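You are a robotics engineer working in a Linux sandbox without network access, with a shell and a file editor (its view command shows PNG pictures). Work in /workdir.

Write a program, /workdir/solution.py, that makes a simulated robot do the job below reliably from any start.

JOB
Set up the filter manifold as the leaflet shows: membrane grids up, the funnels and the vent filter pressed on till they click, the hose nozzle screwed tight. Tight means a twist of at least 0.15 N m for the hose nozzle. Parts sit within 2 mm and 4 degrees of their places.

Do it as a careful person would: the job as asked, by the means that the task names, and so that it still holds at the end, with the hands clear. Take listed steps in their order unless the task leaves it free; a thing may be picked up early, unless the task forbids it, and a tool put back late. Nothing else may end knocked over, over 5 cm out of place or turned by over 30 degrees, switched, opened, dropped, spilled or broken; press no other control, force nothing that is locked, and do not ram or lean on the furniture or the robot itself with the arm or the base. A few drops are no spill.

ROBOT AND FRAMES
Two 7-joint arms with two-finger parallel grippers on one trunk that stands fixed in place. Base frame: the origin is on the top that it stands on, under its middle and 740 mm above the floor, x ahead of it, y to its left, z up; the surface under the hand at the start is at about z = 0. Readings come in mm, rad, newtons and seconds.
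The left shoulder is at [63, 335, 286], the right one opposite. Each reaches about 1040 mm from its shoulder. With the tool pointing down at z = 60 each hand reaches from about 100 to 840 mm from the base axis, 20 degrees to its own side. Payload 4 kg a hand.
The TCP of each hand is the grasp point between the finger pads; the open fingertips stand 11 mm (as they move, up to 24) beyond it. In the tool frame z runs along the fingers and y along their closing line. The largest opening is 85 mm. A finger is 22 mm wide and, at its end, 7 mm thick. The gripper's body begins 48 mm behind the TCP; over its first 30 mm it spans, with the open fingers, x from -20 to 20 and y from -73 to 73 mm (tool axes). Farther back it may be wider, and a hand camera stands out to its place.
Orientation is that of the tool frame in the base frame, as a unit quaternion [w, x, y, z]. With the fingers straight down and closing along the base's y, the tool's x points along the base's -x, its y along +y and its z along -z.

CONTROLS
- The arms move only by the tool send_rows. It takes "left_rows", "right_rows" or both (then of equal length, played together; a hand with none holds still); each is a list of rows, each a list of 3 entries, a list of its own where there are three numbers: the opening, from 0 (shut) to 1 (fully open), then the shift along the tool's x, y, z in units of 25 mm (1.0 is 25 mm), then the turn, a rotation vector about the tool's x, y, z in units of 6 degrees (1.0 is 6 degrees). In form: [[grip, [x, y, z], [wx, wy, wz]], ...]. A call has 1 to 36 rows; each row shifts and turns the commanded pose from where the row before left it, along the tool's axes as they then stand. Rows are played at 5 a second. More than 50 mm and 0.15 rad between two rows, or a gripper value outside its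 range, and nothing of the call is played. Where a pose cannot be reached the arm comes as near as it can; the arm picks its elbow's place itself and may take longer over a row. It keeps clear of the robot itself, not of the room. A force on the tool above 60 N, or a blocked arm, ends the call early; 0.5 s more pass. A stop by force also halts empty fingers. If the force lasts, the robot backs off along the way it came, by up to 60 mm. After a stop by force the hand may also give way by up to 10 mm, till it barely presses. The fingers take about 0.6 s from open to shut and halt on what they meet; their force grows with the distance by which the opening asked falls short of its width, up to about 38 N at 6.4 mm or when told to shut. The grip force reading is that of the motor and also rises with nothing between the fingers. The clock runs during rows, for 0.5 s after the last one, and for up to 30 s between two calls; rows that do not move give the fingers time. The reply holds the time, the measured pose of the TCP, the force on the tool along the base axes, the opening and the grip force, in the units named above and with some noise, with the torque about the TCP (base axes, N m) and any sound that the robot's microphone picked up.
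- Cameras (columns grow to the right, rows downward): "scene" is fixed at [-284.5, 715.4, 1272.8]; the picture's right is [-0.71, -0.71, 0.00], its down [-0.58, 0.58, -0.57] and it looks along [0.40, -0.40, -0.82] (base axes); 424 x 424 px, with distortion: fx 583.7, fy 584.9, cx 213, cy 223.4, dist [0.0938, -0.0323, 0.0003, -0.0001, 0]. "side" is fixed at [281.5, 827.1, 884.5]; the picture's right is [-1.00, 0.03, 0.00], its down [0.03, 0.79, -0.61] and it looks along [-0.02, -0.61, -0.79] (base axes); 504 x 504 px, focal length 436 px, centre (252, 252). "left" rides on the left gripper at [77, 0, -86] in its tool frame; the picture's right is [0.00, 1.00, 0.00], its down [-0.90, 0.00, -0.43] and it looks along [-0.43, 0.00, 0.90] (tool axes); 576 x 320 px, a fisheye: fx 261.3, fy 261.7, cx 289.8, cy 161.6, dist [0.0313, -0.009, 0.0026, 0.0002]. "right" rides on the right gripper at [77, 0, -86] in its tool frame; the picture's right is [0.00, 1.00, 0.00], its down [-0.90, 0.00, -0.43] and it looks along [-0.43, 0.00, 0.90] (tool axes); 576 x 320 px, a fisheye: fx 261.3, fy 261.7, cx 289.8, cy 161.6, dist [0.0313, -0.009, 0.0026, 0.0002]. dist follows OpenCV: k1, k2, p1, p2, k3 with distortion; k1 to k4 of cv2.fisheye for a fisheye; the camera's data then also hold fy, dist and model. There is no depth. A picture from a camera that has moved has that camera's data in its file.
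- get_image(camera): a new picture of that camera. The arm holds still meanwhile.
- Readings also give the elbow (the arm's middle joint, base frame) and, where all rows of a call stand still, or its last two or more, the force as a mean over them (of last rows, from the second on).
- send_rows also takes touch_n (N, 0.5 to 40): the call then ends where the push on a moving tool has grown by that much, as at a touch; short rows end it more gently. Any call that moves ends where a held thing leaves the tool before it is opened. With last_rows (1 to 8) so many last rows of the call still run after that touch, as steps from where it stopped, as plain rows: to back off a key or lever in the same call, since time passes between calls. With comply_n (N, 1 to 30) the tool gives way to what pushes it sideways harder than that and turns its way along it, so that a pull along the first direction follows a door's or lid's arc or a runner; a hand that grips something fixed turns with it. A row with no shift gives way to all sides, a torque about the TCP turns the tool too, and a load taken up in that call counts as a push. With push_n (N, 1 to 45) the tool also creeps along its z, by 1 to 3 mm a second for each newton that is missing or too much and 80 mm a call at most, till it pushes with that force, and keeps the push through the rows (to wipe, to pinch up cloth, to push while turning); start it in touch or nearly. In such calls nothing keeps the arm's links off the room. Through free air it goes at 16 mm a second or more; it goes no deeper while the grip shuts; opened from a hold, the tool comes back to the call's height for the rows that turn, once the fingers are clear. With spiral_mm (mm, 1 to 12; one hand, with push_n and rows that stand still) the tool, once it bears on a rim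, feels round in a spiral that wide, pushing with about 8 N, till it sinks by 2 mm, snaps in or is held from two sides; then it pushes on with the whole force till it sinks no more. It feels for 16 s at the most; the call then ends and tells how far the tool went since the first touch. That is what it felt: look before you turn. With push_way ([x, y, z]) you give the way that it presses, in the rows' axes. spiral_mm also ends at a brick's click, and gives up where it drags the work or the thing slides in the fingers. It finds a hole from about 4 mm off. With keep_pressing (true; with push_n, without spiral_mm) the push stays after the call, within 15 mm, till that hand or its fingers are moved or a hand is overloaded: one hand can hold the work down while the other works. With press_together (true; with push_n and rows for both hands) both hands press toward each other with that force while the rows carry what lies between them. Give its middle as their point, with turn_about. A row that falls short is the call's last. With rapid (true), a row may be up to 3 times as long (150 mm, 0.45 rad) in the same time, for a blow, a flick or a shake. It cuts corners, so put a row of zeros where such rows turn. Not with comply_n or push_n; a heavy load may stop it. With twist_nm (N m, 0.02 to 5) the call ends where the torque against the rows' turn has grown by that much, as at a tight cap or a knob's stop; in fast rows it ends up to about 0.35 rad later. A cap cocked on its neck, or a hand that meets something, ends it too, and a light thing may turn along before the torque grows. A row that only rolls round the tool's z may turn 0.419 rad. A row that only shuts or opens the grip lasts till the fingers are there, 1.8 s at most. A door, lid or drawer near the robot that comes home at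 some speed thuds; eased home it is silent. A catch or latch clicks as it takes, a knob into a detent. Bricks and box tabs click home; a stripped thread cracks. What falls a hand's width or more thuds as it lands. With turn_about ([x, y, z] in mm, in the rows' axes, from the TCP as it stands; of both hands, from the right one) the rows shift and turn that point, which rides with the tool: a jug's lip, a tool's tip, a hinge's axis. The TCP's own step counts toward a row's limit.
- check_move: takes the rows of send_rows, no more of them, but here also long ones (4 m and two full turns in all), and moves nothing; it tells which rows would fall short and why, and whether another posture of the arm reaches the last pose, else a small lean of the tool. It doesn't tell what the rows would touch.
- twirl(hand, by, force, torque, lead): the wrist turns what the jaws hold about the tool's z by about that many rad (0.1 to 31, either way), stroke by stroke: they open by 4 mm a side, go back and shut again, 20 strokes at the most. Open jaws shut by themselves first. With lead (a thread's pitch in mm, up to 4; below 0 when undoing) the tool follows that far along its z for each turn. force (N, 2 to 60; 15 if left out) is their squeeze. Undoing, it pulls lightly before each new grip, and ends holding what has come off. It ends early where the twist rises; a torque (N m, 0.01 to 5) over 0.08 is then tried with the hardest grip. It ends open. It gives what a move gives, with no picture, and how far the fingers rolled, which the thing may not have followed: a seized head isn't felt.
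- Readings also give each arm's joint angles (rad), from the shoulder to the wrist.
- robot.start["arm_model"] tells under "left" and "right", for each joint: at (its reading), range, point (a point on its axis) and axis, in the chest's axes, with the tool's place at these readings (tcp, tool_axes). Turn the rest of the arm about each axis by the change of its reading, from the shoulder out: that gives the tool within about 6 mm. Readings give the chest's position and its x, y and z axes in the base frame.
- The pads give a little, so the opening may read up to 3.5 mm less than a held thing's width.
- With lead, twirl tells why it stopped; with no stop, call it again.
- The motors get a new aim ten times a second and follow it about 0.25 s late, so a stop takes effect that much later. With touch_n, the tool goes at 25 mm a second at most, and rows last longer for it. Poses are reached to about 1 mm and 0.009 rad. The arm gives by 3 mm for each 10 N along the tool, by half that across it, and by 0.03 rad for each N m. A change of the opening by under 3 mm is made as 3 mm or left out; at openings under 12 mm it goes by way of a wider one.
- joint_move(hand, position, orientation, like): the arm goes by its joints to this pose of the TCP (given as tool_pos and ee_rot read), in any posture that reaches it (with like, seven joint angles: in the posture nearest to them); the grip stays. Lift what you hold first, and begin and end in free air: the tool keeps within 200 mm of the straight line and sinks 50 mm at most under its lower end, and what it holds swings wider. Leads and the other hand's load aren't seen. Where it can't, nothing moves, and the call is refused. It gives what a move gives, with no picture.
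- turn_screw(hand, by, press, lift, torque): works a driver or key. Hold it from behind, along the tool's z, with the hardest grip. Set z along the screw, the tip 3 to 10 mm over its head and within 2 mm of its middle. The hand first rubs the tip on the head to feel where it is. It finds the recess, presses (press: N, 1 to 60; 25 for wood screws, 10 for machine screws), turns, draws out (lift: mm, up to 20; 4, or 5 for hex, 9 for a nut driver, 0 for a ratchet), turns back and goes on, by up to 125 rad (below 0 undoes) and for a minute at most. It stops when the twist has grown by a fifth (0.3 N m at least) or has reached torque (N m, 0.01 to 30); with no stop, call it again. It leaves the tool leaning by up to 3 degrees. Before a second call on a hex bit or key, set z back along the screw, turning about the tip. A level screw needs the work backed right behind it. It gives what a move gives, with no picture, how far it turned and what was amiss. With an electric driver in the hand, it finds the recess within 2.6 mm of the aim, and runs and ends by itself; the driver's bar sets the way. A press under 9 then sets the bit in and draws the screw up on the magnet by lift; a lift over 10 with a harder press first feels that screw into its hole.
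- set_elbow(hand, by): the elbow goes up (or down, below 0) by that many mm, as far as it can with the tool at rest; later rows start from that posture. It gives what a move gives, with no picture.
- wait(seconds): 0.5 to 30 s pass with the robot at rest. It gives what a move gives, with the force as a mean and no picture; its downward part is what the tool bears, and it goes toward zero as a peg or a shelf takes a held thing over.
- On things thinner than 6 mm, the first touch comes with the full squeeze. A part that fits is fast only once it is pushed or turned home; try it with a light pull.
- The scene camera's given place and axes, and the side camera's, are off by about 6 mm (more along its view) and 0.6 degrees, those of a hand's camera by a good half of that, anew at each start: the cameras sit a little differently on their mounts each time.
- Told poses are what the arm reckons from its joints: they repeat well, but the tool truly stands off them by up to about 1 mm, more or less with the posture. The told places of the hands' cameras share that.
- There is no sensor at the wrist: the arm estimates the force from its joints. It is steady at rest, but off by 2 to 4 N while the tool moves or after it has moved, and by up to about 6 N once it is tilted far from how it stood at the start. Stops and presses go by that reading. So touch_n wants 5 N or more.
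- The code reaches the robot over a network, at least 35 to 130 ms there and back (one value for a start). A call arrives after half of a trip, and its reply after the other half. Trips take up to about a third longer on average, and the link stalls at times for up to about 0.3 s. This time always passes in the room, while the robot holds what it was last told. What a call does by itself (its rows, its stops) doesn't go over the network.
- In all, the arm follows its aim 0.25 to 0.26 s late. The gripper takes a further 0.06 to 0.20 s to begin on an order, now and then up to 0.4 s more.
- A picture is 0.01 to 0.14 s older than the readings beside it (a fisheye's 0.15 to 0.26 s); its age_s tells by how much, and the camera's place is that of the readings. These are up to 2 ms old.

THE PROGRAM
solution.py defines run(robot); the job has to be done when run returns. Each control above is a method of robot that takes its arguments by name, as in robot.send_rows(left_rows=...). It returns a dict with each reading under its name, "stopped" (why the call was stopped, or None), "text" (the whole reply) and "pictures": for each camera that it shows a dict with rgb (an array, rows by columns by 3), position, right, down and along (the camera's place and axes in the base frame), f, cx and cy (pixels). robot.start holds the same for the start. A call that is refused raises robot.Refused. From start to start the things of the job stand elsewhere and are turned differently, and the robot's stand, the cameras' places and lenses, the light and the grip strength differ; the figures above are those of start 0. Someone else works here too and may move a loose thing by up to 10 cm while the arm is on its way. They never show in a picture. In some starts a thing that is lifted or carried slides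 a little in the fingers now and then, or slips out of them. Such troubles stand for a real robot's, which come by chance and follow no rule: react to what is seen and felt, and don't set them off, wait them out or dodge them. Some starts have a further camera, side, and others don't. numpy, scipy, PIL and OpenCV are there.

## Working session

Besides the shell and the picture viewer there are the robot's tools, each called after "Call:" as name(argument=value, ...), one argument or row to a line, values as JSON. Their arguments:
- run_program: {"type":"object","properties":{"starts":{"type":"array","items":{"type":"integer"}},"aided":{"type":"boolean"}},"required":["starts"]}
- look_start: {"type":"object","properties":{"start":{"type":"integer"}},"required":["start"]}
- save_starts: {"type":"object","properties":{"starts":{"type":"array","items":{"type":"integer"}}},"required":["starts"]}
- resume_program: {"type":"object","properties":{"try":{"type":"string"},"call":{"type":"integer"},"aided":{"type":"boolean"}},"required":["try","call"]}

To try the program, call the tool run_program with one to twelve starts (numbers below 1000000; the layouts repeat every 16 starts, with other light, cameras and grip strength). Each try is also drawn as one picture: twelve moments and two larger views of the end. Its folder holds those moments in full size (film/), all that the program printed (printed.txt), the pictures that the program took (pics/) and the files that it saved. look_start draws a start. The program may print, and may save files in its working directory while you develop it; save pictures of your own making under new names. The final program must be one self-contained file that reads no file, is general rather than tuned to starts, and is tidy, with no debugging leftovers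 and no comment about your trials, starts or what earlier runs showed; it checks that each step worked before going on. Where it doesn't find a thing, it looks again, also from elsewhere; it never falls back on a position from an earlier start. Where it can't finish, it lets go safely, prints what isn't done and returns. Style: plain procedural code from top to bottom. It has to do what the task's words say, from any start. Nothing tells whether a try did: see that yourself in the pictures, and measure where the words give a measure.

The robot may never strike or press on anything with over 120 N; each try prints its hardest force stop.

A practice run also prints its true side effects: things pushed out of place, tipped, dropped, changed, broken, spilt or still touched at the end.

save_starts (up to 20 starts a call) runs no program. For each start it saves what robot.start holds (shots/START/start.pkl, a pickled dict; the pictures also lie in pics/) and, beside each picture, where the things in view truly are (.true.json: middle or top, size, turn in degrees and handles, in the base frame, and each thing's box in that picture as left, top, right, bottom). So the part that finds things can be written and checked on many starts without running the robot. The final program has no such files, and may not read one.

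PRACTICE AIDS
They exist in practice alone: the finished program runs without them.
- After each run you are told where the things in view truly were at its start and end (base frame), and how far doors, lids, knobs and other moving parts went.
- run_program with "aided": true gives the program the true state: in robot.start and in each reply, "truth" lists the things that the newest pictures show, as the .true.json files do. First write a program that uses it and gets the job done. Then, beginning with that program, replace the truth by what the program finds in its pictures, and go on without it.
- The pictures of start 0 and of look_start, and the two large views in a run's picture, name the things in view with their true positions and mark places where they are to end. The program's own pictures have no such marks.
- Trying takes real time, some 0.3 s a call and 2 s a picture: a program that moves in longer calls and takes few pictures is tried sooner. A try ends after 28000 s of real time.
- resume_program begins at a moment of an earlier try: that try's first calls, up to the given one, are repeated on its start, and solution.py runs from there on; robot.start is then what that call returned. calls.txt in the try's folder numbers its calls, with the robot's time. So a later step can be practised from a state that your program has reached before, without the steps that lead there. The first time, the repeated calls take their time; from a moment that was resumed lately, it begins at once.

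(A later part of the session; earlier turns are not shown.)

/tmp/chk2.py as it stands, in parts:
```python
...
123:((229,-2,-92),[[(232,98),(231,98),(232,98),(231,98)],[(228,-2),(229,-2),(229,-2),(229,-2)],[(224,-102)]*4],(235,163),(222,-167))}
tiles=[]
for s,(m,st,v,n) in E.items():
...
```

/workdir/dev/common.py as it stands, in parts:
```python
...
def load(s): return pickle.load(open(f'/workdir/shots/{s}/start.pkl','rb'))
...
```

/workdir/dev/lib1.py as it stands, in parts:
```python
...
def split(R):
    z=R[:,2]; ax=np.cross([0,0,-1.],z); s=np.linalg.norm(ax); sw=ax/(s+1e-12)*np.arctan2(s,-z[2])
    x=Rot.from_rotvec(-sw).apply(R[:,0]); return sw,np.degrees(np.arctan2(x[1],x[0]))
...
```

Call:
run_program(
  starts=[136,137,138,139,140,141,142,143,144,145,146,147],
)

```text
start 136: the program ran to its end; ended at 1064 s after 611 calls; force stops 0; side effects: none; picture: runs/057_start136/film.png
truly, at the start (base frame, mm): steel manifold middle [236.0, 109.0, 51.0], turned -87.0 degrees; rubber bung middle [295.0, 379.0, 15.0], turned -75.0 degrees; rubber bung middle [174.0, 358.0, 15.0], turned -91.0 degrees; rubber bung middle [361.0, 479.0, 15.0], turned -73.0 degrees; filter base middle [361.0, 380.0, 28.0], turned -90.0 degrees; filter base middle [361.0, 315.0, 28.0], turned -90.0 degrees; filter base middle [361.0, 250.0, 28.0], turned -90.0 degrees; membrane disc middle [423.0, -143.0, 25.0], turned -70.0 degrees; membrane disc middle [445.0, -204.0, 25.0], turned -70.0 degrees; membrane disc middle [467.0, -265.0, 25.0], turned -70.0 degrees; filter funnel middle [227.0, -154.0, 34.0], turned -84.0 degrees; filter funnel middle [276.0, -248.0, 34.0], turned -60.0 degrees; filter funnel middle [191.0, -335.0, 34.0], turned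 -100.0 degrees; vent filter middle [247.0, 576.0, 28.0], turned -92.0 degrees; hose nozzle middle [363.0, -69.0, 21.0], turned -64.0 degrees; leaflet middle [541.0, 182.0, 133.0], turned -95.0 degrees
truly, at the end (base frame, mm): steel manifold middle [237.0, 109.0, 51.0], turned -87.0 degrees; rubber bung middle [237.0, 109.0, 101.0], turned -74.0 degrees; rubber bung middle [233.0, 209.0, 101.0], turned 93.0 degrees; rubber bung middle [242.0, 9.0, 101.0], turned -108.0 degrees; filter base middle [242.0, 9.0, 111.0], turned 60.0 degrees; filter base middle [233.0, 209.0, 111.0], turned -134.0 degrees; filter base middle [236.0, 109.0, 111.0], turned -119.0 degrees; membrane disc middle [236.0, 109.0, 134.0], turned -161.0 degrees; membrane disc middle [234.0, 210.0, 134.0], turned -70.0 degrees; membrane disc middle [242.0, 9.0, 134.0], turned -11.0 degrees; filter funnel middle [242.0, 9.0, 161.0], turned 36.0 degrees; filter funnel middle [236.0, 109.0, 161.0], turned 60.0 degrees; filter funnel middle [233.0, 209.0, 161.0], turned -102.0 degrees; vent filter middle [229.0, 274.0, 86.0], turned -152.0 degrees; hose nozzle middle [245.0, -56.0, 89.0], turned -138.0 degrees; vent block middle [247.0, 576.0, 9.0], turned -92.0 degrees

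start 137: the program ran to its end; ended at 1062 s after 625 calls; force stops 0; side effects: none; picture: runs/057_start137/film.png
truly, at the start (base frame, mm): steel manifold middle [191.0, -135.0, 51.0], turned -96.0 degrees; rubber bung middle [83.0, 41.0, 15.0], turned -101.0 degrees; rubber bung middle [74.0, 180.0, 15.0], turned -126.0 degrees; rubber bung middle [174.0, 163.0, 15.0], turned -74.0 degrees; filter base middle [315.0, 282.0, 28.0], turned -101.0 degrees; filter base middle [302.0, 218.0, 28.0], turned -101.0 degrees; filter base middle [290.0, 154.0, 28.0], turned -101.0 degrees; membrane disc middle [288.0, -445.0, 25.0], turned -99.0 degrees; membrane disc middle [277.0, -509.0, 25.0], turned -99.0 degrees; membrane disc middle [266.0, -573.0, 25.0], turned -99.0 degrees; filter funnel middle [74.0, -424.0, 34.0], turned -85.0 degrees; filter funnel middle [160.0, -476.0, 34.0], turned -96.0 degrees; filter funnel middle [129.0, -624.0, 34.0], turned -107.0 degrees; vent filter middle [202.0, 325.0, 28.0], turned -67.0 degrees; hose nozzle middle [306.0, -310.0, 21.0], turned -75.0 degrees; membrane carton middle [605.0, -570.0, 35.0], turned -94.0 degrees
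truly, at the end (base frame, mm): steel manifold middle [192.0, -135.0, 51.0], turned -96.0 degrees; rubber bung middle [201.0, -36.0, 101.0], turned -99.0 degrees; rubber bung middle [182.0, -235.0, 101.0], turned -81.0 degrees; rubber bung middle [192.0, -135.0, 101.0], turned -77.0 degrees; filter base middle [202.0, -36.0, 111.0], turned -86.0 degrees; filter base middle [193.0, -135.0, 111.0], turned -162.0 degrees; filter base middle [183.0, -234.0, 111.0], turned 4.0 degrees; membrane disc middle [183.0, -234.0, 134.0], turned 35.0 degrees; membrane disc middle [202.0, -36.0, 134.0], turned -100.0 degrees; membrane disc middle [193.0, -135.0, 134.0], turned 6.0 degrees; filter funnel middle [202.0, -36.0, 161.0], turned 125.0 degrees; filter funnel middle [193.0, -135.0, 161.0], turned -7.0 degrees; filter funnel middle [183.0, -234.0, 161.0], turned -61.0 degrees; vent filter middle [208.0, 29.0, 86.0], turned -82.0 degrees; hose nozzle middle [176.0, -299.0, 89.0], turned -165.0 degrees; membrane rest middle [277.0, -509.0, 11.0], turned -99.0 degrees

start 138: the program ran to its end; ended at 1060 s after 593 calls; force stops 0; side effects: none; picture: runs/057_start138/film.png
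truly, at the start (base frame, mm): steel manifold middle [217.0, 5.0, 51.0], turned -88.0 degrees; rubber bung middle [233.0, 267.0, 15.0], turned -67.0 degrees; rubber bung middle [195.0, 333.0, 15.0], turned -106.0 degrees; rubber bung middle [230.0, 392.0, 15.0], turned -90.0 degrees; filter base middle [325.0, 450.0, 28.0], turned -64.0 degrees; filter base middle [353.0, 391.0, 28.0], turned -64.0 degrees; filter base middle [381.0, 333.0, 28.0], turned -64.0 degrees; membrane disc middle [355.0, -292.0, 25.0], turned -76.0 degrees; membrane disc middle [371.0, -355.0, 25.0], turned -76.0 degrees; membrane disc middle [387.0, -418.0, 25.0], turned -76.0 degrees; filter funnel middle [348.0, -166.0, 34.0], turned -93.0 degrees; filter funnel middle [205.0, -258.0, 34.0], turned -99.0 degrees; filter funnel middle [179.0, -358.0, 34.0], turned -120.0 degrees; vent filter middle [217.0, 455.0, 28.0], turned -79.0 degrees; hose nozzle middle [396.0, -93.0, 21.0], turned -95.0 degrees; leaflet middle [555.0, -37.0, 133.0], turned -83.0 degrees
truly, at the end (base frame, mm): steel manifold middle [216.0, 5.0, 51.0], turned -88.0 degrees; rubber bung middle [220.0, -95.0, 101.0], turned -143.0 degrees; rubber bung middle [212.0, 104.0, 101.0], turned -158.0 degrees; rubber bung middle [216.0, 5.0, 101.0], turned -129.0 degrees; filter base middle [212.0, 105.0, 111.0], turned 161.0 degrees; filter base middle [220.0, -95.0, 111.0], turned -148.0 degrees; filter base middle [216.0, 5.0, 111.0], turned -66.0 degrees; membrane disc middle [220.0, -94.0, 134.0], turned -149.0 degrees; membrane disc middle [212.0, 105.0, 134.0], turned -78.0 degrees; membrane disc middle [216.0, 5.0, 134.0], turned 14.0 degrees; filter funnel middle [220.0, -95.0, 161.0], turned -93.0 degrees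; filter funnel middle [216.0, 5.0, 161.0], turned -144.0 degrees; filter funnel middle [212.0, 105.0, 161.0], turned 45.0 degrees; vent filter middle [210.0, 170.0, 86.0], turned 116.0 degrees; hose nozzle middle [222.0, -160.0, 89.0], turned -35.0 degrees; vent block middle [217.0, 456.0, 9.0], turned -79.0 degrees

start 139: the program ran to its end; ended at 1109 s after 633 calls; force stops 0; side effects: none; picture: runs/057_start139/film.png
truly, at the start (base frame, mm): steel manifold middle [230.0, -2.0, 51.0], turned -92.0 degrees; rubber bung middle [124.0, 228.0, 15.0], turned -96.0 degrees; rubber bung middle [173.0, 290.0, 15.0], turned -94.0 degrees; rubber bung middle [193.0, 370.0, 15.0], turned -85.0 degrees; filter base middle [327.0, 385.0, 28.0], turned -98.0 degrees; filter base middle [319.0, 320.0, 28.0], turned -98.0 degrees; filter base middle [310.0, 256.0, 28.0], turned -98.0 degrees; membrane disc middle [355.0, -285.0, 25.0], turned -89.0 degrees; membrane disc middle [356.0, -350.0, 25.0], turned -89.0 degrees; membrane disc middle [357.0, -415.0, 25.0], turned -89.0 degrees; filter funnel middle [265.0, -264.0, 34.0], turned -92.0 degrees; filter funnel middle [170.0, -293.0, 34.0], turned -75.0 degrees; filter funnel middle [224.0, -465.0, 34.0], turned -61.0 degrees; vent filter middle [125.0, 453.0, 28.0], turned -93.0 degrees; hose nozzle middle [359.0, -91.0, 21.0], turned -98.0 degrees; membrane rest middle [356.0, -350.0, 11.0], turned -89.0 degrees
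truly, at the end (base frame, mm): steel manifold middle [230.0, -2.0, 51.0], turned -92.0 degrees; rubber bung middle [227.0, -102.0, 101.0], turned -115.0 degrees; rubber bung middle [230.0, -2.0, 101.0], turned -71.0 degrees; rubber bung middle [233.0, 98.0, 101.0], turned -161.0 degrees; filter base middle [227.0, -102.0, 111.0], turned 69.0 degrees; filter base middle [233.0, 98.0, 111.0], turned -83.0 degrees; filter base middle [230.0, -2.0, 111.0], turned -143.0 degrees; membrane disc middle [234.0, 98.0, 134.0], turned -89.0 degrees; membrane disc middle [228.0, -101.0, 134.0], turned -163.0 degrees; membrane disc middle [231.0, -2.0, 134.0], turned -89.0 degrees; filter funnel middle [227.0, -102.0, 161.0], turned 13.0 degrees; filter funnel middle [233.0, 98.0, 161.0], turned -75.0 degrees; filter funnel middle [230.0, -2.0, 161.0], turned 30.0 degrees; vent filter middle [235.0, 163.0, 86.0], turned 102.0 degrees; hose nozzle middle [225.0, -167.0, 89.0], turned -174.0 degrees; vent block middle [124.0, 453.0, 9.0], turned -93.0 degrees

start 140: the program ran to its end; ended at 984 s after 550 calls; force stops 0; side effects: none; picture: runs/057_start140/film.png
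truly, at the start (base frame, mm): steel manifold middle [231.0, -199.0, 51.0], turned -87.0 degrees; rubber bung middle [358.0, -37.0, 15.0], turned -63.0 degrees; rubber bung middle [227.0, 109.0, 15.0], turned -73.0 degrees; rubber bung middle [127.0, 139.0, 15.0], turned -91.0 degrees; filter base middle [319.0, 236.0, 28.0], turned -54.0 degrees; filter base middle [357.0, 184.0, 28.0], turned -54.0 degrees; filter base middle [396.0, 132.0, 28.0], turned -54.0 degrees; membrane disc middle [381.0, -482.0, 25.0], turned -53.0 degrees; membrane disc middle [420.0, -533.0, 25.0], turned -53.0 degrees; membrane disc middle [459.0, -585.0, 25.0], turned -53.0 degrees; filter funnel middle [260.0, -467.0, 34.0], turned -104.0 degrees; filter funnel middle [137.0, -504.0, 34.0], turned -65.0 degrees; filter funnel middle [150.0, -644.0, 34.0], turned -101.0 degrees; vent filter middle [220.0, 297.0, 28.0], turned -108.0 degrees; hose nozzle middle [324.0, -320.0, 21.0], turned -81.0 degrees; membrane rest middle [420.0, -533.0, 11.0], turned -53.0 degrees
truly, at the end (base frame, mm): steel manifold middle [231.0, -199.0, 51.0], turned -87.0 degrees; rubber bung middle [237.0, -299.0, 101.0], turned -159.0 degrees; rubber bung middle [231.0, -199.0, 101.0], turned 1.0 degrees; rubber bung middle [225.0, -99.0, 101.0], turned -48.0 degrees; filter base middle [226.0, -99.0, 111.0], turned -113.0 degrees; filter base middle [231.0, -199.0, 111.0], turned -84.0 degrees; filter base middle [237.0, -299.0, 111.0], turned -96.0 degrees; membrane disc middle [237.0, -299.0, 134.0], turned 37.0 degrees; membrane disc middle [231.0, -198.0, 134.0], turned 127.0 degrees; membrane disc middle [226.0, -98.0, 134.0], turned -54.0 degrees; filter funnel middle [231.0, -199.0,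 161.0], turned -29.0 degrees; filter funnel middle [226.0, -99.0, 161.0], turned 24.0 degrees; filter funnel middle [237.0, -299.0, 161.0], turned -162.0 degrees; vent filter middle [222.0, -35.0, 86.0], turned -108.0 degrees; hose nozzle middle [240.0, -364.0, 89.0], turned -95.0 degrees; membrane rest middle [420.0, -533.0, 11.0], turned -53.0 degrees

start 141: the program ran to its end; ended at 1053 s after 596 calls; force stops 0; side effects: none; picture: runs/057_start141/film.png
truly, at the start (base frame, mm): steel manifold middle [259.0, 212.0, 51.0], turned -95.0 degrees; rubber bung middle [258.0, 469.0, 15.0], turned -117.0 degrees; rubber bung middle [123.0, 439.0, 15.0], turned -104.0 degrees; rubber bung middle [185.0, 603.0, 15.0], turned -96.0 degrees; filter base middle [328.0, 649.0, 28.0], turned -72.0 degrees; filter base middle [348.0, 588.0, 28.0], turned -72.0 degrees; filter base middle [368.0, 526.0, 28.0], turned -72.0 degrees; membrane disc middle [388.0, -59.0, 25.0], turned -100.0 degrees; membrane disc middle [376.0, -123.0, 25.0], turned -100.0 degrees; membrane disc middle [365.0, -187.0, 25.0], turned -100.0 degrees; filter funnel middle [109.0, -8.0, 34.0], turned -81.0 degrees; filter funnel middle [160.0, -112.0, 34.0], turned -88.0 degrees; filter funnel middle [296.0, -272.0, 34.0], turned -71.0 degrees; vent filter middle [97.0, 669.0, 28.0], turned -107.0 degrees; hose nozzle middle [408.0, 138.0, 21.0], turned -82.0 degrees; leaflet middle [568.0, 139.0, 133.0], turned -87.0 degrees
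truly, at the end (base frame, mm): steel manifold middle [258.0, 212.0, 51.0], turned -95.0 degrees; rubber bung middle [259.0, 212.0, 101.0], turned -164.0 degrees; rubber bung middle [267.0, 312.0, 101.0], turned 88.0 degrees; rubber bung middle [250.0, 112.0, 101.0], turned -96.0 degrees; filter base middle [268.0, 312.0, 111.0], turned -75.0 degrees; filter base middle [259.0, 212.0, 111.0], turned 93.0 degrees; filter base middle [250.0, 112.0, 111.0], turned -133.0 degrees; membrane disc middle [259.0, 212.0, 134.0], turned 154.0 degrees; membrane disc middle [250.0, 112.0, 134.0], turned -160.0 degrees; membrane disc middle [268.0, 312.0, 134.0], turned -27.0 degrees; filter funnel middle [259.0, 212.0, 161.0], turned -35.0 degrees; filter funnel middle [250.0, 112.0, 161.0], turned 37.0 degrees; filter funnel middle [268.0, 312.0, 161.0], turned 64.0 degrees; vent filter middle [272.0, 376.0, 86.0], turned -61.0 degrees; hose nozzle middle [245.0, 47.0, 89.0], turned 174.0 degrees; vent block middle [97.0, 669.0, 9.0], turned -107.0 degrees

start 142: the program ran to its end; ended at 985 s after 563 calls; force stops 0; side effects: none; picture: runs/057_start142/film.png
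truly, at the start (base frame, mm): steel manifold middle [252.0, 98.0, 51.0], turned -87.0 degrees; rubber bung middle [364.0, 285.0, 15.0], turned -128.0 degrees; rubber bung middle [202.0, 401.0, 15.0], turned -98.0 degrees; rubber bung middle [259.0, 532.0, 15.0], turned -94.0 degrees; filter base middle [388.0, 544.0, 28.0], turned -109.0 degrees; filter base middle [367.0, 482.0, 28.0], turned -109.0 degrees; filter base middle [347.0, 421.0, 28.0], turned -109.0 degrees; membrane disc middle [364.0, -188.0, 25.0], turned -97.0 degrees; membrane disc middle [357.0, -252.0, 25.0], turned -97.0 degrees; membrane disc middle [349.0, -317.0, 25.0], turned -97.0 degrees; filter funnel middle [106.0, -28.0, 34.0], turned -122.0 degrees; filter funnel middle [117.0, -197.0, 34.0], turned -126.0 degrees; filter funnel middle [175.0, -310.0, 34.0], turned -54.0 degrees; vent filter middle [155.0, 479.0, 28.0], turned -58.0 degrees; hose nozzle middle [362.0, -79.0, 21.0], turned -97.0 degrees; leaflet middle [570.0, 37.0, 133.0], turned -106.0 degrees
truly, at the end (base frame, mm): steel manifold middle [252.0, 97.0, 51.0], turned -87.0 degrees; rubber bung middle [257.0, -3.0, 101.0], turned 96.0 degrees; rubber bung middle [246.0, 197.0, 101.0], turned 109.0 degrees; rubber bung middle [251.0, 98.0, 101.0], turned -93.0 degrees; filter base middle [252.0, 98.0, 111.0], turned -167.0 degrees; filter base middle [245.0, 198.0, 111.0], turned -153.0 degrees; filter base middle [257.0, -3.0, 111.0], turned 56.0 degrees; membrane disc middle [252.0, 98.0, 134.0], turned -111.0 degrees; membrane disc middle [257.0, -3.0, 134.0], turned -145.0 degrees; membrane disc middle [245.0, 198.0, 134.0], turned -23.0 degrees; filter funnel middle [252.0, 98.0, 161.0], turned 134.0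 degrees; filter funnel middle [257.0, -3.0, 161.0], turned -141.0 degrees; filter funnel middle [245.0, 198.0, 161.0], turned -54.0 degrees; vent filter middle [242.0, 262.0, 86.0], turned 138.0 degrees; hose nozzle middle [261.0, -67.0, 89.0], turned 23.0 degrees; vent block middle [155.0, 479.0, 9.0], turned -58.0 degrees

start 143: the program ran to its end; ended at 972 s after 556 calls; force stops 0; side effects: none; picture: runs/057_start143/film.png
truly, at the start (base frame, mm): steel manifold middle [207.0, 110.0, 51.0], turned -84.0 degrees; rubber bung middle [260.0, 361.0, 15.0], turned -78.0 degrees; rubber bung middle [284.0, 458.0, 15.0], turned -67.0 degrees; rubber bung middle [282.0, 538.0, 15.0], turned -53.0 degrees; filter base middle [373.0, 476.0, 28.0], turned -92.0 degrees; filter base middle [370.0, 411.0, 28.0], turned -92.0 degrees; filter base middle [367.0, 346.0, 28.0], turned -92.0 degrees; membrane disc middle [464.0, -184.0, 25.0], turned -125.0 degrees; membrane disc middle [427.0, -237.0, 25.0], turned -125.0 degrees; membrane disc middle [390.0, -290.0, 25.0], turned -125.0 degrees; filter funnel middle [271.0, -160.0, 34.0], turned -87.0 degrees; filter funnel middle [160.0, -204.0, 34.0], turned -56.0 degrees; filter funnel middle [205.0, -335.0, 34.0], turned -65.0 degrees; vent filter middle [130.0, 499.0, 28.0], turned -79.0 degrees; hose nozzle middle [397.0, -31.0, 21.0], turned -85.0 degrees; leaflet middle [552.0, 169.0, 133.0], turned -85.0 degrees
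truly, at the end (base frame, mm): steel manifold middle [207.0, 110.0, 51.0], turned -84.0 degrees; rubber bung middle [196.0, 209.0, 101.0], turned -155.0 degrees; rubber bung middle [206.0, 110.0, 101.0], turned -99.0 degrees; rubber bung middle [218.0, 11.0, 101.0], turned -52.0 degrees; filter base middle [195.0, 208.0, 111.0], turned -138.0 degrees; filter base middle [218.0, 10.0, 111.0], turned 57.0 degrees; filter base middle [206.0, 110.0, 111.0], turned 133.0 degrees; membrane disc middle [206.0, 110.0, 134.0], turned -154.0 degrees; membrane disc middle [195.0, 208.0, 134.0], turned -35.0 degrees; membrane disc middle [218.0, 10.0, 134.0], turned -155.0 degrees; filter funnel middle [218.0, 10.0, 161.0], turned -87.0 degrees; filter funnel middle [206.0, 110.0, 161.0], turned -176.0 degrees; filter funnel middle [195.0, 208.0, 161.0], turned -94.0 degrees; vent filter middle [188.0, 274.0, 86.0], turned -169.0 degrees; hose nozzle middle [225.0, -54.0, 89.0], turned 35.0 degrees; vent block middle [130.0, 498.0, 9.0], turned -79.0 degrees

start 144: the program ran to its end; ended at 1011 s after 589 calls; force stops 0; side effects: none; picture: runs/057_start144/film.png
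truly, at the start (base frame, mm): steel manifold middle [212.0, 106.0, 51.0], turned -93.0 degrees; rubber bung middle [181.0, 366.0, 15.0], turned -91.0 degrees; rubber bung middle [202.0, 434.0, 15.0], turned -68.0 degrees; rubber bung middle [270.0, 481.0, 15.0], turned -84.0 degrees; filter base middle [402.0, 492.0, 28.0], turned -53.0 degrees; filter base middle [441.0, 440.0, 28.0], turned -53.0 degrees; filter base middle [480.0, 388.0, 28.0], turned -53.0 degrees; membrane disc middle [353.0, -172.0, 25.0], turned -91.0 degrees; membrane disc middle [352.0, -237.0, 25.0], turned -91.0 degrees; membrane disc middle [350.0, -302.0, 25.0], turned -91.0 degrees; filter funnel middle [160.0, -166.0, 34.0], turned -100.0 degrees; filter funnel middle [152.0, -256.0, 34.0], turned -108.0 degrees; filter funnel middle [252.0, -345.0, 34.0], turned -59.0 degrees; vent filter middle [254.0, 607.0, 28.0], turned -58.0 degrees; hose nozzle middle [352.0, -100.0, 21.0], turned -120.0 degrees; drying block middle [441.0, 440.0, 13.0], turned -53.0 degrees
truly, at the end (base frame, mm): steel manifold middle [212.0, 106.0, 51.0], turned -93.0 degrees; rubber bung middle [217.0, 206.0, 101.0], turned -75.0 degrees; rubber bung middle [212.0, 107.0, 101.0], turned -92.0 degrees; rubber bung middle [208.0, 6.0, 101.0], turned -107.0 degrees; filter base middle [212.0, 107.0, 111.0], turned -51.0 degrees; filter base middle [208.0, 6.0, 111.0], turned -128.0 degrees; filter base middle [218.0, 207.0, 111.0], turned -98.0 degrees; membrane disc middle [212.0, 108.0, 134.0], turned -91.0 degrees; membrane disc middle [208.0, 5.0, 134.0], turned -150.0 degrees; membrane disc middle [218.0, 207.0, 134.0], turned -92.0 degrees; filter funnel middle [208.0, 6.0, 161.0], turned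 35.0 degrees; filter funnel middle [218.0, 207.0, 161.0], turned -107.0 degrees; filter funnel middle [212.0, 107.0, 161.0], turned 90.0 degrees; vent filter middle [220.0, 271.0, 86.0], turned -117.0 degrees; hose nozzle middle [204.0, -59.0, 89.0], turned -75.0 degrees; vent block middle [254.0, 607.0, 9.0], turned -58.0 degrees

start 145: the program ran to its end; ended at 963 s after 583 calls; force stops 0; side effects: none; picture: runs/057_start145/film.png
truly, at the start (base frame, mm): steel manifold middle [217.0, -86.0, 51.0], turned -86.0 degrees; rubber bung middle [115.0, 148.0, 15.0], turned -57.0 degrees; rubber bung middle [183.0, 218.0, 15.0], turned -80.0 degrees; rubber bung middle [124.0, 226.0, 15.0], turned -93.0 degrees; filter base middle [307.0, 355.0, 28.0], turned -81.0 degrees; filter base middle [317.0, 291.0, 28.0], turned -81.0 degrees; filter base middle [327.0, 227.0, 28.0], turned -81.0 degrees; membrane disc middle [353.0, -373.0, 25.0], turned -105.0 degrees; membrane disc middle [337.0, -436.0, 25.0], turned -105.0 degrees; membrane disc middle [320.0, -498.0, 25.0], turned -105.0 degrees; filter funnel middle [203.0, -366.0, 34.0], turned -76.0 degrees; filter funnel middle [203.0, -451.0, 34.0], turned -92.0 degrees; filter funnel middle [226.0, -558.0, 34.0], turned -76.0 degrees; vent filter middle [225.0, 351.0, 28.0], turned -90.0 degrees; hose nozzle middle [331.0, -251.0, 21.0], turned -63.0 degrees; membrane rest middle [337.0, -436.0, 11.0], turned -105.0 degrees
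truly, at the end (base frame, mm): steel manifold middle [217.0, -86.0, 51.0], turned -87.0 degrees; rubber bung middle [223.0, -186.0, 101.0], turned -28.0 degrees; rubber bung middle [217.0, -86.0, 101.0], turned -75.0 degrees; rubber bung middle [211.0, 14.0, 101.0], turned -15.0 degrees; filter base middle [211.0, 13.0, 111.0], turned -82.0 degrees; filter base middle [217.0, -86.0, 111.0], turned -21.0 degrees; filter base middle [223.0, -185.0, 111.0], turned -81.0 degrees; membrane disc middle [224.0, -185.0, 134.0], turned -133.0 degrees; membrane disc middle [217.0, -86.0, 134.0], turned -148.0 degrees; membrane disc middle [211.0, 13.0, 134.0], turned -105.0 degrees; filter funnel middle [211.0, 13.0, 161.0], turned -61.0 degrees; filter funnel middle [217.0, -86.0, 161.0], turned -16.0 degrees; filter funnel middle [223.0, -185.0, 161.0], turned 45.0 degrees; vent filter middle [207.0, 79.0, 86.0], turned 152.0 degrees; hose nozzle middle [227.0, -251.0, 89.0], turned -64.0 degrees; membrane rest middle [337.0, -436.0, 11.0], turned -105.0 degrees

start 146: the program ran to its end; ended at 995 s after 568 calls; force stops 0; side effects: none; picture: runs/057_start146/film.png
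truly, at the start (base frame, mm): steel manifold middle [250.0, 106.0, 51.0], turned -89.0 degrees; rubber bung middle [111.0, 261.0, 15.0], turned -89.0 degrees; rubber bung middle [145.0, 436.0, 15.0], turned -121.0 degrees; rubber bung middle [301.0, 411.0, 15.0], turned -121.0 degrees; filter base middle [371.0, 516.0, 28.0], turned -75.0 degrees; filter base middle [388.0, 454.0, 28.0], turned -75.0 degrees; filter base middle [405.0, 391.0, 28.0], turned -75.0 degrees; membrane disc middle [398.0, -186.0, 25.0], turned -79.0 degrees; membrane disc middle [410.0, -250.0, 25.0], turned -79.0 degrees; membrane disc middle [423.0, -314.0, 25.0], turned -79.0 degrees; filter funnel middle [146.0, -62.0, 34.0], turned -77.0 degrees; filter funnel middle [115.0, -149.0, 34.0], turned -71.0 degrees; filter funnel middle [213.0, -229.0, 34.0], turned -59.0 degrees; vent filter middle [266.0, 566.0, 28.0], turned -66.0 degrees; hose nozzle middle [397.0, -83.0, 21.0], turned -106.0 degrees; drying block middle [388.0, 454.0, 13.0], turned -75.0 degrees
truly, at the end (base frame, mm): steel manifold middle [249.0, 106.0, 51.0], turned -89.0 degrees; rubber bung middle [248.0, 205.0, 101.0], turned -86.0 degrees; rubber bung middle [250.0, 106.0, 101.0], turned -153.0 degrees; rubber bung middle [250.0, 6.0, 101.0], turned -119.0 degrees; filter base middle [250.0, 106.0, 111.0], turned -150.0 degrees; filter base middle [249.0, 205.0, 111.0], turned -179.0 degrees; filter base middle [251.0, 6.0, 111.0], turned 60.0 degrees; membrane disc middle [251.0, 6.0, 134.0], turned -154.0 degrees; membrane disc middle [250.0, 106.0, 134.0], turned -155.0 degrees; membrane disc middle [249.0, 206.0, 134.0], turned -78.0 degrees; filter funnel middle [251.0, 6.0, 161.0], turned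 -2.0 degrees; filter funnel middle [250.0, 106.0, 161.0], turned -42.0 degrees; filter funnel middle [249.0, 205.0, 161.0], turned -14.0 degrees; vent filter middle [247.0, 271.0, 86.0], turned -126.0 degrees; hose nozzle middle [252.0, -59.0, 89.0], turned 14.0 degrees; vent block middle [266.0, 566.0, 9.0], turned -66.0 degrees

start 147: the program ran to its end; ended at 953 s after 553 calls; force stops 0; side effects: none; picture: runs/057_start147/film.png
truly, at the start (base frame, mm): steel manifold middle [223.0, -89.0, 51.0], turned -93.0 degrees; rubber bung middle [238.0, 173.0, 15.0], turned -90.0 degrees; rubber bung middle [117.0, 194.0, 15.0], turned -121.0 degrees; rubber bung middle [246.0, 337.0, 15.0], turned -73.0 degrees; filter base middle [344.0, 285.0, 28.0], turned -75.0 degrees; filter base middle [361.0, 223.0, 28.0], turned -75.0 degrees; filter base middle [378.0, 160.0, 28.0], turned -75.0 degrees; membrane disc middle [355.0, -399.0, 25.0], turned -94.0 degrees; membrane disc middle [350.0, -463.0, 25.0], turned -94.0 degrees; membrane disc middle [345.0, -528.0, 25.0], turned -94.0 degrees; filter funnel middle [236.0, -371.0, 34.0], turned -97.0 degrees; filter funnel middle [155.0, -437.0, 34.0], turned -88.0 degrees; filter funnel middle [172.0, -521.0, 34.0], turned -116.0 degrees; vent filter middle [164.0, 271.0, 28.0], turned -119.0 degrees; hose nozzle middle [336.0, -325.0, 21.0], turned -71.0 degrees; membrane rest middle [350.0, -463.0, 11.0], turned -94.0 degrees
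truly, at the end (base frame, mm): steel manifold middle [223.0, -89.0, 51.0], turned -93.0 degrees; rubber bung middle [224.0, -88.0, 101.0], turned -120.0 degrees; rubber bung middle [218.0, -188.0, 101.0], turned -75.0 degrees; rubber bung middle [228.0, 11.0, 101.0], turned 156.0 degrees; filter base middle [228.0, 12.0, 111.0], turned 149.0 degrees; filter base middle [219.0, -189.0, 111.0], turned -120.0 degrees; filter base middle [224.0, -88.0, 111.0], turned 150.0 degrees; membrane disc middle [219.0, -189.0, 134.0], turned 176.0 degrees; membrane disc middle [224.0, -88.0, 134.0], turned -5.0 degrees; membrane disc middle [228.0, 11.0, 134.0], turned -95.0 degrees; filter funnel middle [224.0, -88.0, 161.0], turned -52.0 degrees; filter funnel middle [228.0, 12.0, 161.0], turned 92.0 degrees; filter funnel middle [219.0, -189.0, 161.0], turned -56.0 degrees; vent filter middle [232.0, 76.0, 86.0], turned 30.0 degrees; hose nozzle middle [215.0, -254.0, 89.0], turned -71.0 degrees; membrane rest middle [350.0, -463.0, 11.0], turned -94.0 degrees
```

```bash
cd /workdir && python3 - <<'EOF'
import re
src=open('/tmp/chk2.py').read()
head,tail=src.split('E={',1); tail=tail[tail.index('tiles=[]'):]
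E='''E={136:((237,109,-87),[[(233,209),(233,209),(234,210),(233,209)],[(237,109),(236,109),(236,109),(236,109)],[(242,9)]*4],(229,274),(245,-56)),
137:((192,-135,-96),[[(201,-36),(202,-36),(202,-36),(202,-36)],[(192,-135),(193,-135),(193,-135),(193,-135)],[(182,-235),(183,-234),(183,-234),(183,-234)]],(208,29),(176,-299)),
138:((216,5,-88),[[(212,104),(212,105),(212,105),(212,105)],[(216,5)]*4,[(220,-95),(220,-95),(220,-94),(220,-95)]],(210,170),(222,-160)),
139:((230,-2,-92),[[(233,98),(233,98),(234,98),(233,98)],[(230,-2),(230,-2),(231,-2),(230,-2)],[(227,-102),(227,-102),(228,-101),(227,-102)]],(235,163),(225,-167)),
140:((231,-199,-87),[[(225,-99),(226,-99),(226,-98),(226,-99)],[(231,-199),(231,-199),(231,-198),(231,-199)],[(237,-299)]*4],(222,-35),(240,-364)),
141:((258,212,-95),[[(267,312),(268,312),(268,312),(268,312)],[(259,212)]*4,[(250,112)]*4],(272,376),(245,47)),
142:((252,97,-87),[[(246,197),(245,198),(245,198),(245,198)],[(251,98),(252,98),(252,98),(252,98)],[(257,-3)]*4],(242,262),(261,-67)),
143:((207,110,-84),[[(196,209),(195,208),(195,208),(195,208)],[(206,110)]*4,[(218,11),(218,10),(218,10),(218,10)]],(188,274),(225,-54)),
144:((212,106,-93),[[(217,206),(218,207),(218,207),(218,207)],[(212,107),(212,107),(212,108),(212,107)],[(208,6),(208,6),(208,5),(208,6)]],(220,271),(204,-59)),
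145:((217,-86,-87),[[(211,14),(211,13),(211,13),(211,13)],[(217,-86)]*4,[(223,-186),(223,-185),(224,-185),(223,-185)]],(207,79),(227,-251)),
146:((249,106,-89),[[(248,205),(249,205),(249,206),(249,205)],[(250,106)]*4,[(250,6),(251,6),(251,6),(251,6)]],(247,271),(252,-59)),
147:((223,-89,-93),[[(228,11),(228,12),(228,11),(228,12)],[(224,-88)]*4,[(218,-188),(219,-189),(219,-189),(219,-189)]],(232,76),(215,-254))}
'''
open('/tmp/chk3.py','w').write(head+E+tail.replace('055_','057_'))
EOF
python3 /tmp/chk3.py
for s in $(seq 136 147); do d=runs/057_start$s; echo "$s pics $(ls $d/pics/*.png | wc -l) joint_move $(grep -c joint_move $d/calls.txt) printed: $(wc -c < $d/printed.txt)"; done; head -30 runs/057_start136/calls.txt | cut -c1-220; ls runs/057_start136
```

```text
136 from port axis [2.2 1.  0.2] from own support [1.4 1.  0. ]
137 from port axis [0.9 1.  0.9] from own support [1.  1.  1.4]
138 from port axis [1. 0. 1.] from own support [1. 0. 1.]
139 from port axis [1.  1.  1.4] from own support [1.  1.  1.4]
140 from port axis [1.6 1.3 0.6] from own support [1. 1. 0.]
141 from port axis [1.6 0.7 0.2] from own support [1. 0. 0.]
142 from port axis [1.2 0.9 0.7] from own support [1.4 1.  0. ]
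143 from port axis [1.4 0.7 0.6] from own support [1.4 0.  1. ]
144 from port axis [1.6 2.  1.4] from own support [1.4 1.  1. ]
145 from port axis [0.8 0.  1.3] from own support [1. 0. 1.]
146 from port axis [1.5 0.7 0.8] from own support [1. 0. 1.]
147 from port axis [1.2 1.2 0.9] from own support [1.  0.  1.4]
136 pics 61 joint_move 0 printed: 0
137 pics 63 joint_move 0 printed: 0
138 pics 55 joint_move 0 printed: 0
139 pics 63 joint_move 0 printed: 0
140 pics 55 joint_move 0 printed: 0
141 pics 61 joint_move 0 printed: 0
142 pics 57 joint_move 0 printed: 0
143 pics 55 joint_move 0 printed: 0
144 pics 55 joint_move 0 printed: 0
145 pics 55 joint_move 0 printed: 0
146 pics 55 joint_move 0 printed: 0
147 pics 55 joint_move 0 printed: 0
1 7.8 s send_rows
2 8.7 s send_rows
3 9.7 s send_rows
4 12.1 s send_rows
5 14.8 s set_elbow
6 20.5 s send_rows
7 21.5 s send_rows
8 21.6 s get_image
9 24.1 s send_rows
10 25.9 s send_rows
11 25.9 s get_image
12 27.7 s send_rows
13 28.7 s send_rows
14 28.8 s get_image
15 31.6 s send_rows
16 32.5 s send_rows
17 36.1 s send_rows
18 37.1 s send_rows
19 37.2 s get_image
20 39.0 s send_rows
21 39.9 s send_rows
22 40.0 s get_image
23 41.8 s send_rows
24 42.8 s send_rows
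25 42.9 s get_image
26 48.9 s send_rows
27 51.4 s set_elbow
28 53.7 s send_rows
29 53.8 s get_image
30 57.2 s send_rows
calls.txt
film
film.png
pics
printed.txt
solution.py
```

View /tmp/grids.png

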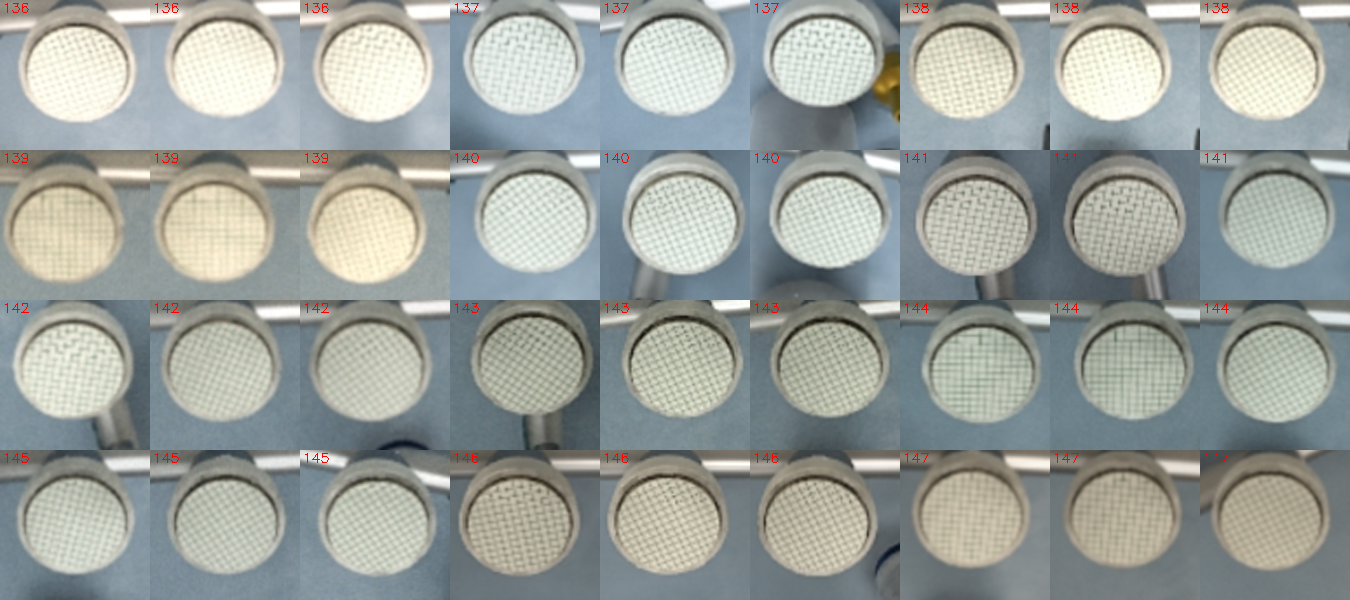

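```bash
cd /workdir && cat /tmp/mont.py; python3 - <<'EOF'
import glob,json,numpy as np
for s in (136,137,139,141,142,138):
    fs=sorted(glob.glob(f'runs/057_start{s}/pics/*.json'),key=lambda f:int(f.split('/')[-1].split('_')[0]))
    out=[]
    for f in fs:
        c=json.load(open(f))
        if c.get('model')=='fisheye':
            out.append(f"{f.split('/')[-1][:5]}({c['position'][0]:.0f},{c['position'][1]:.0f},{c['position'][2]:.0f})")
    print(s,' '.join(out[12:]))
EOF
```

```text
import sys,glob,cv2,numpy as np
run=sys.argv[1]; a,b=int(sys.argv[2]),int(sys.argv[3])
fs=[f for f in sorted(glob.glob(f'/workdir/runs/{run}/pics/*.png')) if '/000_' not in f]
import re
fs.sort(key=lambda f:int(re.findall(r'(\d+)_',f.split('/')[-1])[0]))
fs=fs[a:b]; ims=[]
for f in fs:
    im=cv2.resize(cv2.imread(f)[:,90:490],None,fx=.62,fy=.62,interpolation=cv2.INTER_AREA)
    cv2.putText(im,f.split('/')[-1][:-4],(3,14),0,.45,(0,255,255),1); ims.append(im)
while len(ims)%6: ims.append(0*ims[0])
cv2.imwrite(sys.argv[4],np.vstack([np.hstack(ims[i:i+6]) for i in range(0,len(ims),6)]))
136 061_l(165,30,251) 065_l(219,-65,251) 070_l(314,-13,251) 075_l(261,83,251) 084_r(431,-28,167) 092_r(363,-110,416) 097_r(456,32,416) 103_l(456,-33,416) 107_l(410,-24,194) 110_l(295,-90,194) 114_l(409,-26,168) 127_l(268,-101,236) 324_l(347,575,163) 331_l(280,184,224) 350_l(426,515,182) 361_l(292,8,274) 367_l(314,9,271) 370_l(387,377,172) 383_l(302,108,263) 394_l(325,109,262) 397_l(261,444,130) 406_l(171,103,222) 417_l(171,104,217) 420_l(379,452,195) 433_l(205,-28,297) 442_l(187,-43,280) 446_l(359,173,195) 454_l(211,63,295) 460_l(198,41,278) 463_l(449,312,185) 471_l(278,162,286) 483_l(299,146,267) 489_r(507,-329,187) 501_r(293,8,289) 508_r(317,10,299) 511_r(423,-64,187) 521_r(288,109,289) 532_r(314,110,298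) 535_r(522,-202,187) 548_r(286,207,288) 559_r(309,210,298) 565_l(192,-221,204) 573_l(293,9,331) 595_r(365,-226,194) 608_r(192,154,321) 641_l(176,-362,229) 648_l(229,203,357)
137 057_l(131,-4,251) 061_l(170,-106,251) 065_l(271,-66,252) 070_l(231,35,252) 079_r(307,-188,116) 093_r(296,-299,184) 304_r(201,372,204) 316_r(212,49,266) 336_r(273,137,158) 347_r(255,166,190) 351_r(138,232,191) 357_l(251,90,417) 360_l(363,110,416) 363_l(364,330,416) 366_l(342,303,154) 369_l(229,105,154) 375_r(176,182,158) 386_r(254,-161,252) 398_r(256,-161,247) 401_r(307,237,183) 409_r(242,-121,274) 415_r(267,-114,269) 418_r(155,115,159) 425_r(273,37,253) 434_r(275,37,250) 439_l(269,80,195) 446_l(233,-234,297) 457_l(259,-234,278) 460_l(300,144,196) 473_l(148,-159,298) 483_l(122,-174,279) 486_l(394,263,190) 500_l(258,-35,292) 511_l(282,-35,273) 517_r(288,-542,164) 527_r(250,-166,266) 535_r(250,-165,275) 538_r(229,-642,187) 546_r(242,-148,288) 552_r(267,-155,298) 556_r(355,-509,187) 568_r(255,-36,289) 576_r(280,-36,298) 580_r(221,-624,192) 597_r(229,-188,322) 616_r(211,-563,181) 629_r(279,-85,308) 645_r(104,-536,152) 659_r(122,46,279)
139 059_l(157,23,252) 063_l(205,-74,251) 067_l(302,-26,251) 072_l(253,73,251) 076_l(434,-90,168) 086_l(235,-214,238) 283_l(182,554,149) 296_l(204,56,210) 318_r(206,206,176) 336_r(125,239,207) 339_r(238,160,154) 345_l(252,91,416) 348_l(364,331,416) 351_l(364,111,417) 354_l(128,36,154) 357_l(241,103,154) 367_r(195,206,182) 380_r(277,-102,274) 390_r(302,-102,270) 393_r(262,241,159) 404_r(332,-2,251) 410_r(331,-3,248) 414_r(181,394,208) 422_r(234,100,300) 432_r(248,114,296) 438_l(365,454,196) 448_l(190,-137,296) 459_l(170,-155,278) 462_l(347,323,196) 472_l(279,14,296) 478_l(304,19,278) 481_l(404,320,190) 494_l(289,116,291) 504_l(312,121,273) 509_r(376,-276,187) 521_r(277,-103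,288) 529_r(303,-101,297) 532_r(436,-415,187) 545_r(282,-3,290) 556_r(308,-2,298) 559_r(430,-285,186) 568_r(286,99,289) 579_r(310,100,299) 589_l(249,-323,215) 596_l(264,-100,342) 620_r(274,-552,181) 634_r(317,47,310) 664_l(256,-243,180) 672_l(319,150,309)
141 057_l(175,116,251) 061_l(247,35,252) 065_l(329,107,252) 070_l(258,188,252) 074_l(475,177,168) 086_l(261,-0,238) 296_l(190,670,175) 305_l(320,424,237) 318_l(264,604,182) 330_l(304,114,274) 341_l(328,113,270) 344_l(326,534,172) 357_l(326,213,263) 364_l(348,212,261) 367_l(156,559,132) 380_l(269,193,223) 392_l(268,189,217) 395_l(369,603,195) 403_l(297,141,296) 415_l(317,153,279) 418_l(348,666,196) 431_l(247,165,297) 440_l(241,139,280) 443_l(417,650,186) 453_l(336,314,286) 464_l(360,312,267) 469_r(414,-56,187) 482_r(302,112,288) 490_r(327,111,298) 496_l(466,-58,188) 504_l(248,163,290) 510_l(240,137,298) 513_l(442,-186,188) 525_l(283,363,289) 534_l(289,388,299) 537_l(238,-113,203) 540_l(365,111,416) 545_r(254,-90,416) 548_r(364,-111,417) 552_r(187,-109,210) 555_r(71,-44,211) 560_l(72,-176,203) 570_l(302,114,331) 591_l(188,-7,204) 598_l(297,249,330) 621_l(314,-334,215) 628_l(288,347,342)
142 060_l(183,16,252) 064_l(239,-77,252) 067_l(332,-21,252) 072_l(276,72,251) 080_r(439,-79,169) 089_r(234,-23,236) 286_l(155,590,149) 299_l(271,152,209) 312_l(441,283,182) 325_l(222,-42,274) 331_l(203,-58,271) 334_l(337,528,182) 347_l(304,96,274) 354_l(325,97,270) 357_l(299,456,146) 366_l(189,99,237) 378_l(189,100,233) 381_l(384,485,195) 389_l(219,-41,296) 395_l(201,-59,278) 398_l(426,607,195) 411_l(301,97,296) 417_l(328,96,278) 420_l(445,479,196) 428_l(282,159,296) 441_l(300,146,280) 446_r(394,-185,188) 454_r(308,-4,289) 462_r(334,-3,297) 465_r(440,-169,187) 473_r(304,96,290) 476_r(282,105,306) 479_r(304,95,289) 490_r(326,97,301) 493_r(426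,-316,187) 506_r(258,245,290) 517_r(265,272,297) 524_l(191,-178,202) 532_l(308,-4,331) 551_l(180,-49,203) 564_l(226,53,330) 583_l(260,-260,180) 596_l(333,246,307)
138 058_l(144,32,251) 062_l(191,-67,251) 066_l(289,-20,251) 069_l(242,78,251) 073_l(357,-158,168) 081_l(248,-204,237) 292_l(270,546,163) 304_l(182,71,223) 326_r(250,328,193) 339_r(257,-95,285) 350_r(282,-95,280) 360_l(286,492,146) 367_l(326,35,238) 377_l(324,34,233) 384_r(190,359,208) 397_r(214,108,299) 403_r(222,124,296) 410_l(392,326,196) 421_l(183,-130,296) 430_l(166,-149,279) 433_l(458,334,195) 440_l(266,8,296) 448_l(294,6,276) 451_l(403,451,194) 464_l(174,69,295) 471_l(159,53,280) 476_r(376,-218,187) 484_r(272,-96,289) 496_r(298,-95,297) 499_r(388,-494,188) 510_r(269,5,289) 518_r(295,5,297) 521_r(449,-354,187) 529_r(265,104,289) 536_r(292,104,298) 539_r(428,-165,204) 552_r(274,-96,329) 578_l(225,-317,215) 590_l(196,-26,341) 612_r(293,-387,153) 626_r(114,161,279)
```

View /workdir/runs/057_start136/film.png

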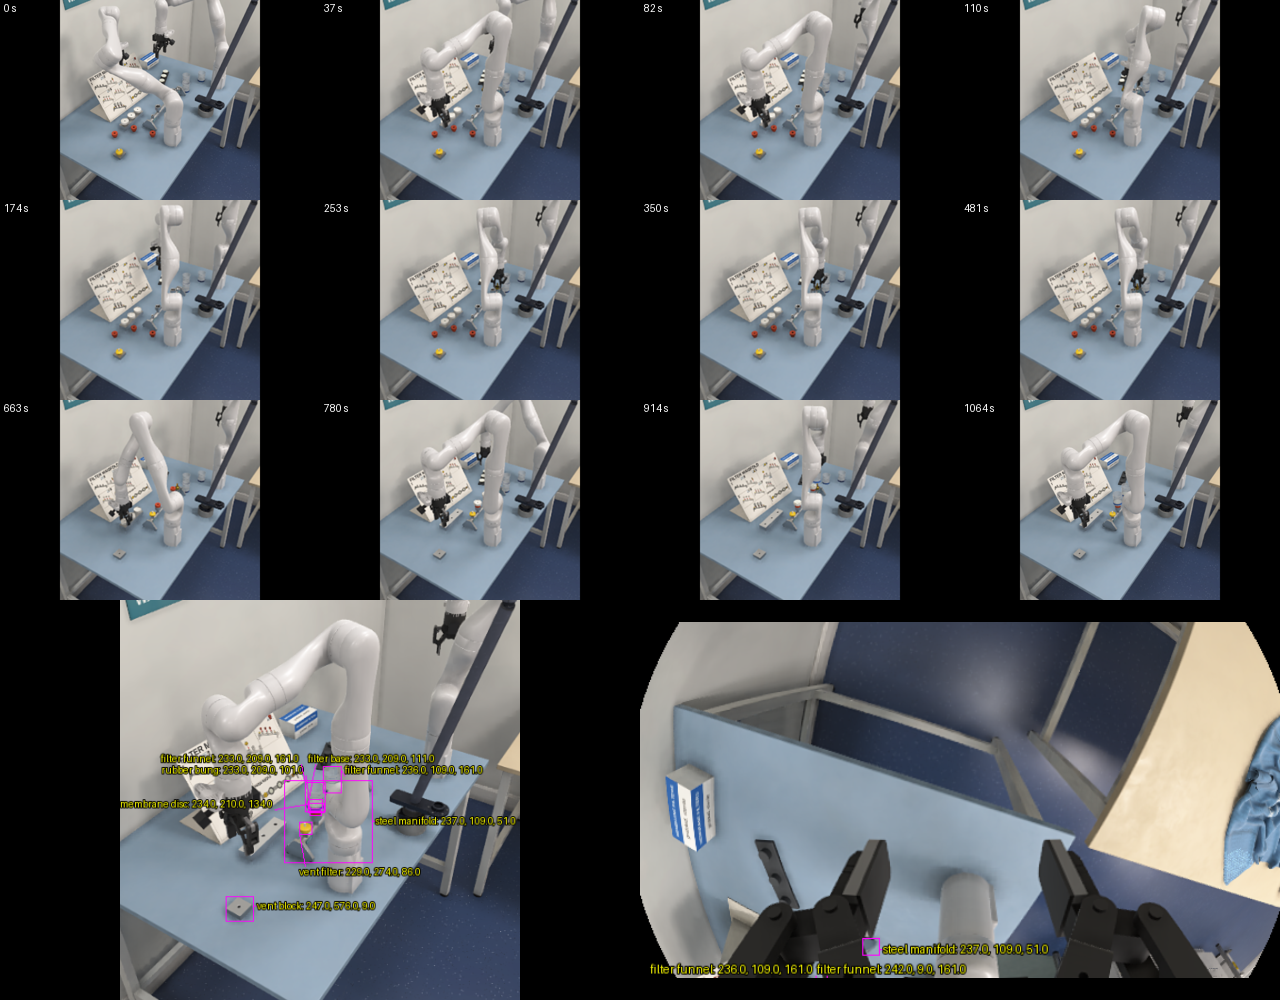

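```bash
cd /workdir && python3 - <<'EOF'
import glob,cv2,numpy as np
rows={136:['084','092','107','110','114','127'],137:['336','347','351','366','369','375'],139:['318','336','339','354','357','367'],141:['537','540','545','552','555','560'],142:['465','473','476','479','490','493']}
R=[]
for s,ks in rows.items():
    ims=[]
    for k in ks:
        f=glob.glob(f'runs/057_start{s}/pics/{k}_*.png')[0]
        im=cv2.resize(cv2.imread(f)[:,90:490],None,fx=.62,fy=.62,interpolation=cv2.INTER_AREA)
        cv2.putText(im,f'{s} '+f.split('/')[-1][:-4],(3,14),0,.45,(0,255,255),1); ims.append(im)
    R.append(np.hstack(ims))
cv2.imwrite('/tmp/m.png',np.vstack(R))
EOF
sed -n 333,372p runs/057_start137/calls.txt | tr '\n' ';'; echo; sed -n 315,362p runs/057_start139/calls.txt | tr '\n' ';'
```

```text
333 576.7 s get_image;334 579.7 s send_rows;335 580.6 s send_rows;336 581.6 s send_rows;337 582.5 s send_rows;338 583.5 s send_rows;339 584.4 s send_rows;340 586.1 s send_rows;341 589.1 s send_rows;342 594.0 s send_rows;343 595.0 s send_rows;344 595.0 s get_image;345 596.4 s send_rows;346 597.8 s send_rows;347 598.7 s send_rows;348 599.6 s send_rows;349 600.6 s send_rows;350 601.5 s send_rows;351 602.5 s send_rows;352 605.6 s send_rows;353 606.8 s send_rows;354 608.7 s send_rows;355 608.8 s get_image;356 613.9 s send_rows;357 616.6 s send_rows;358 616.7 s get_image;359 619.9 s send_rows;360 620.8 s send_rows;361 622.6 s send_rows;362 625.6 s send_rows;363 630.1 s send_rows;364 631.1 s send_rows;365 631.1 s get_image;366 632.6 s send_rows;367 634.0 s send_rows;368 637.1 s send_rows;369 638.5 s send_rows;370 640.4 s send_rows;371 640.5 s get_image;372 643.9 s send_rows;
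315 556.7 s get_image;316 568.0 s send_rows;317 568.9 s send_rows;318 570.3 s send_rows;319 572.2 s set_elbow;320 573.9 s send_rows;321 575.8 s set_elbow;322 581.4 s send_rows;323 583.5 s send_rows;324 583.6 s get_image;325 586.6 s send_rows;326 588.3 s send_rows;327 589.5 s send_rows;328 590.4 s send_rows;329 591.4 s send_rows;330 592.4 s send_rows;331 593.3 s send_rows;332 594.5 s send_rows;333 597.5 s send_rows;334 601.0 s send_rows;335 602.0 s send_rows;336 602.0 s get_image;337 603.6 s send_rows;338 604.9 s send_rows;339 605.9 s send_rows;340 606.9 s send_rows;341 607.9 s send_rows;342 608.8 s send_rows;343 611.9 s send_rows;344 613.0 s send_rows;345 615.0 s send_rows;346 615.1 s get_image;347 619.3 s send_rows;348 621.3 s send_rows;349 621.3 s get_image;350 624.5 s send_rows;351 625.5 s send_rows;352 626.5 s send_rows;353 627.5 s send_rows;354 628.8 s send_rows;355 631.8 s send_rows;356 635.2 s send_rows;357 636.6 s set_elbow;358 637.6 s send_rows;359 637.7 s get_image;360 639.1 s send_rows;361 640.4 s send_rows;362 643.4 s send_rows;
```

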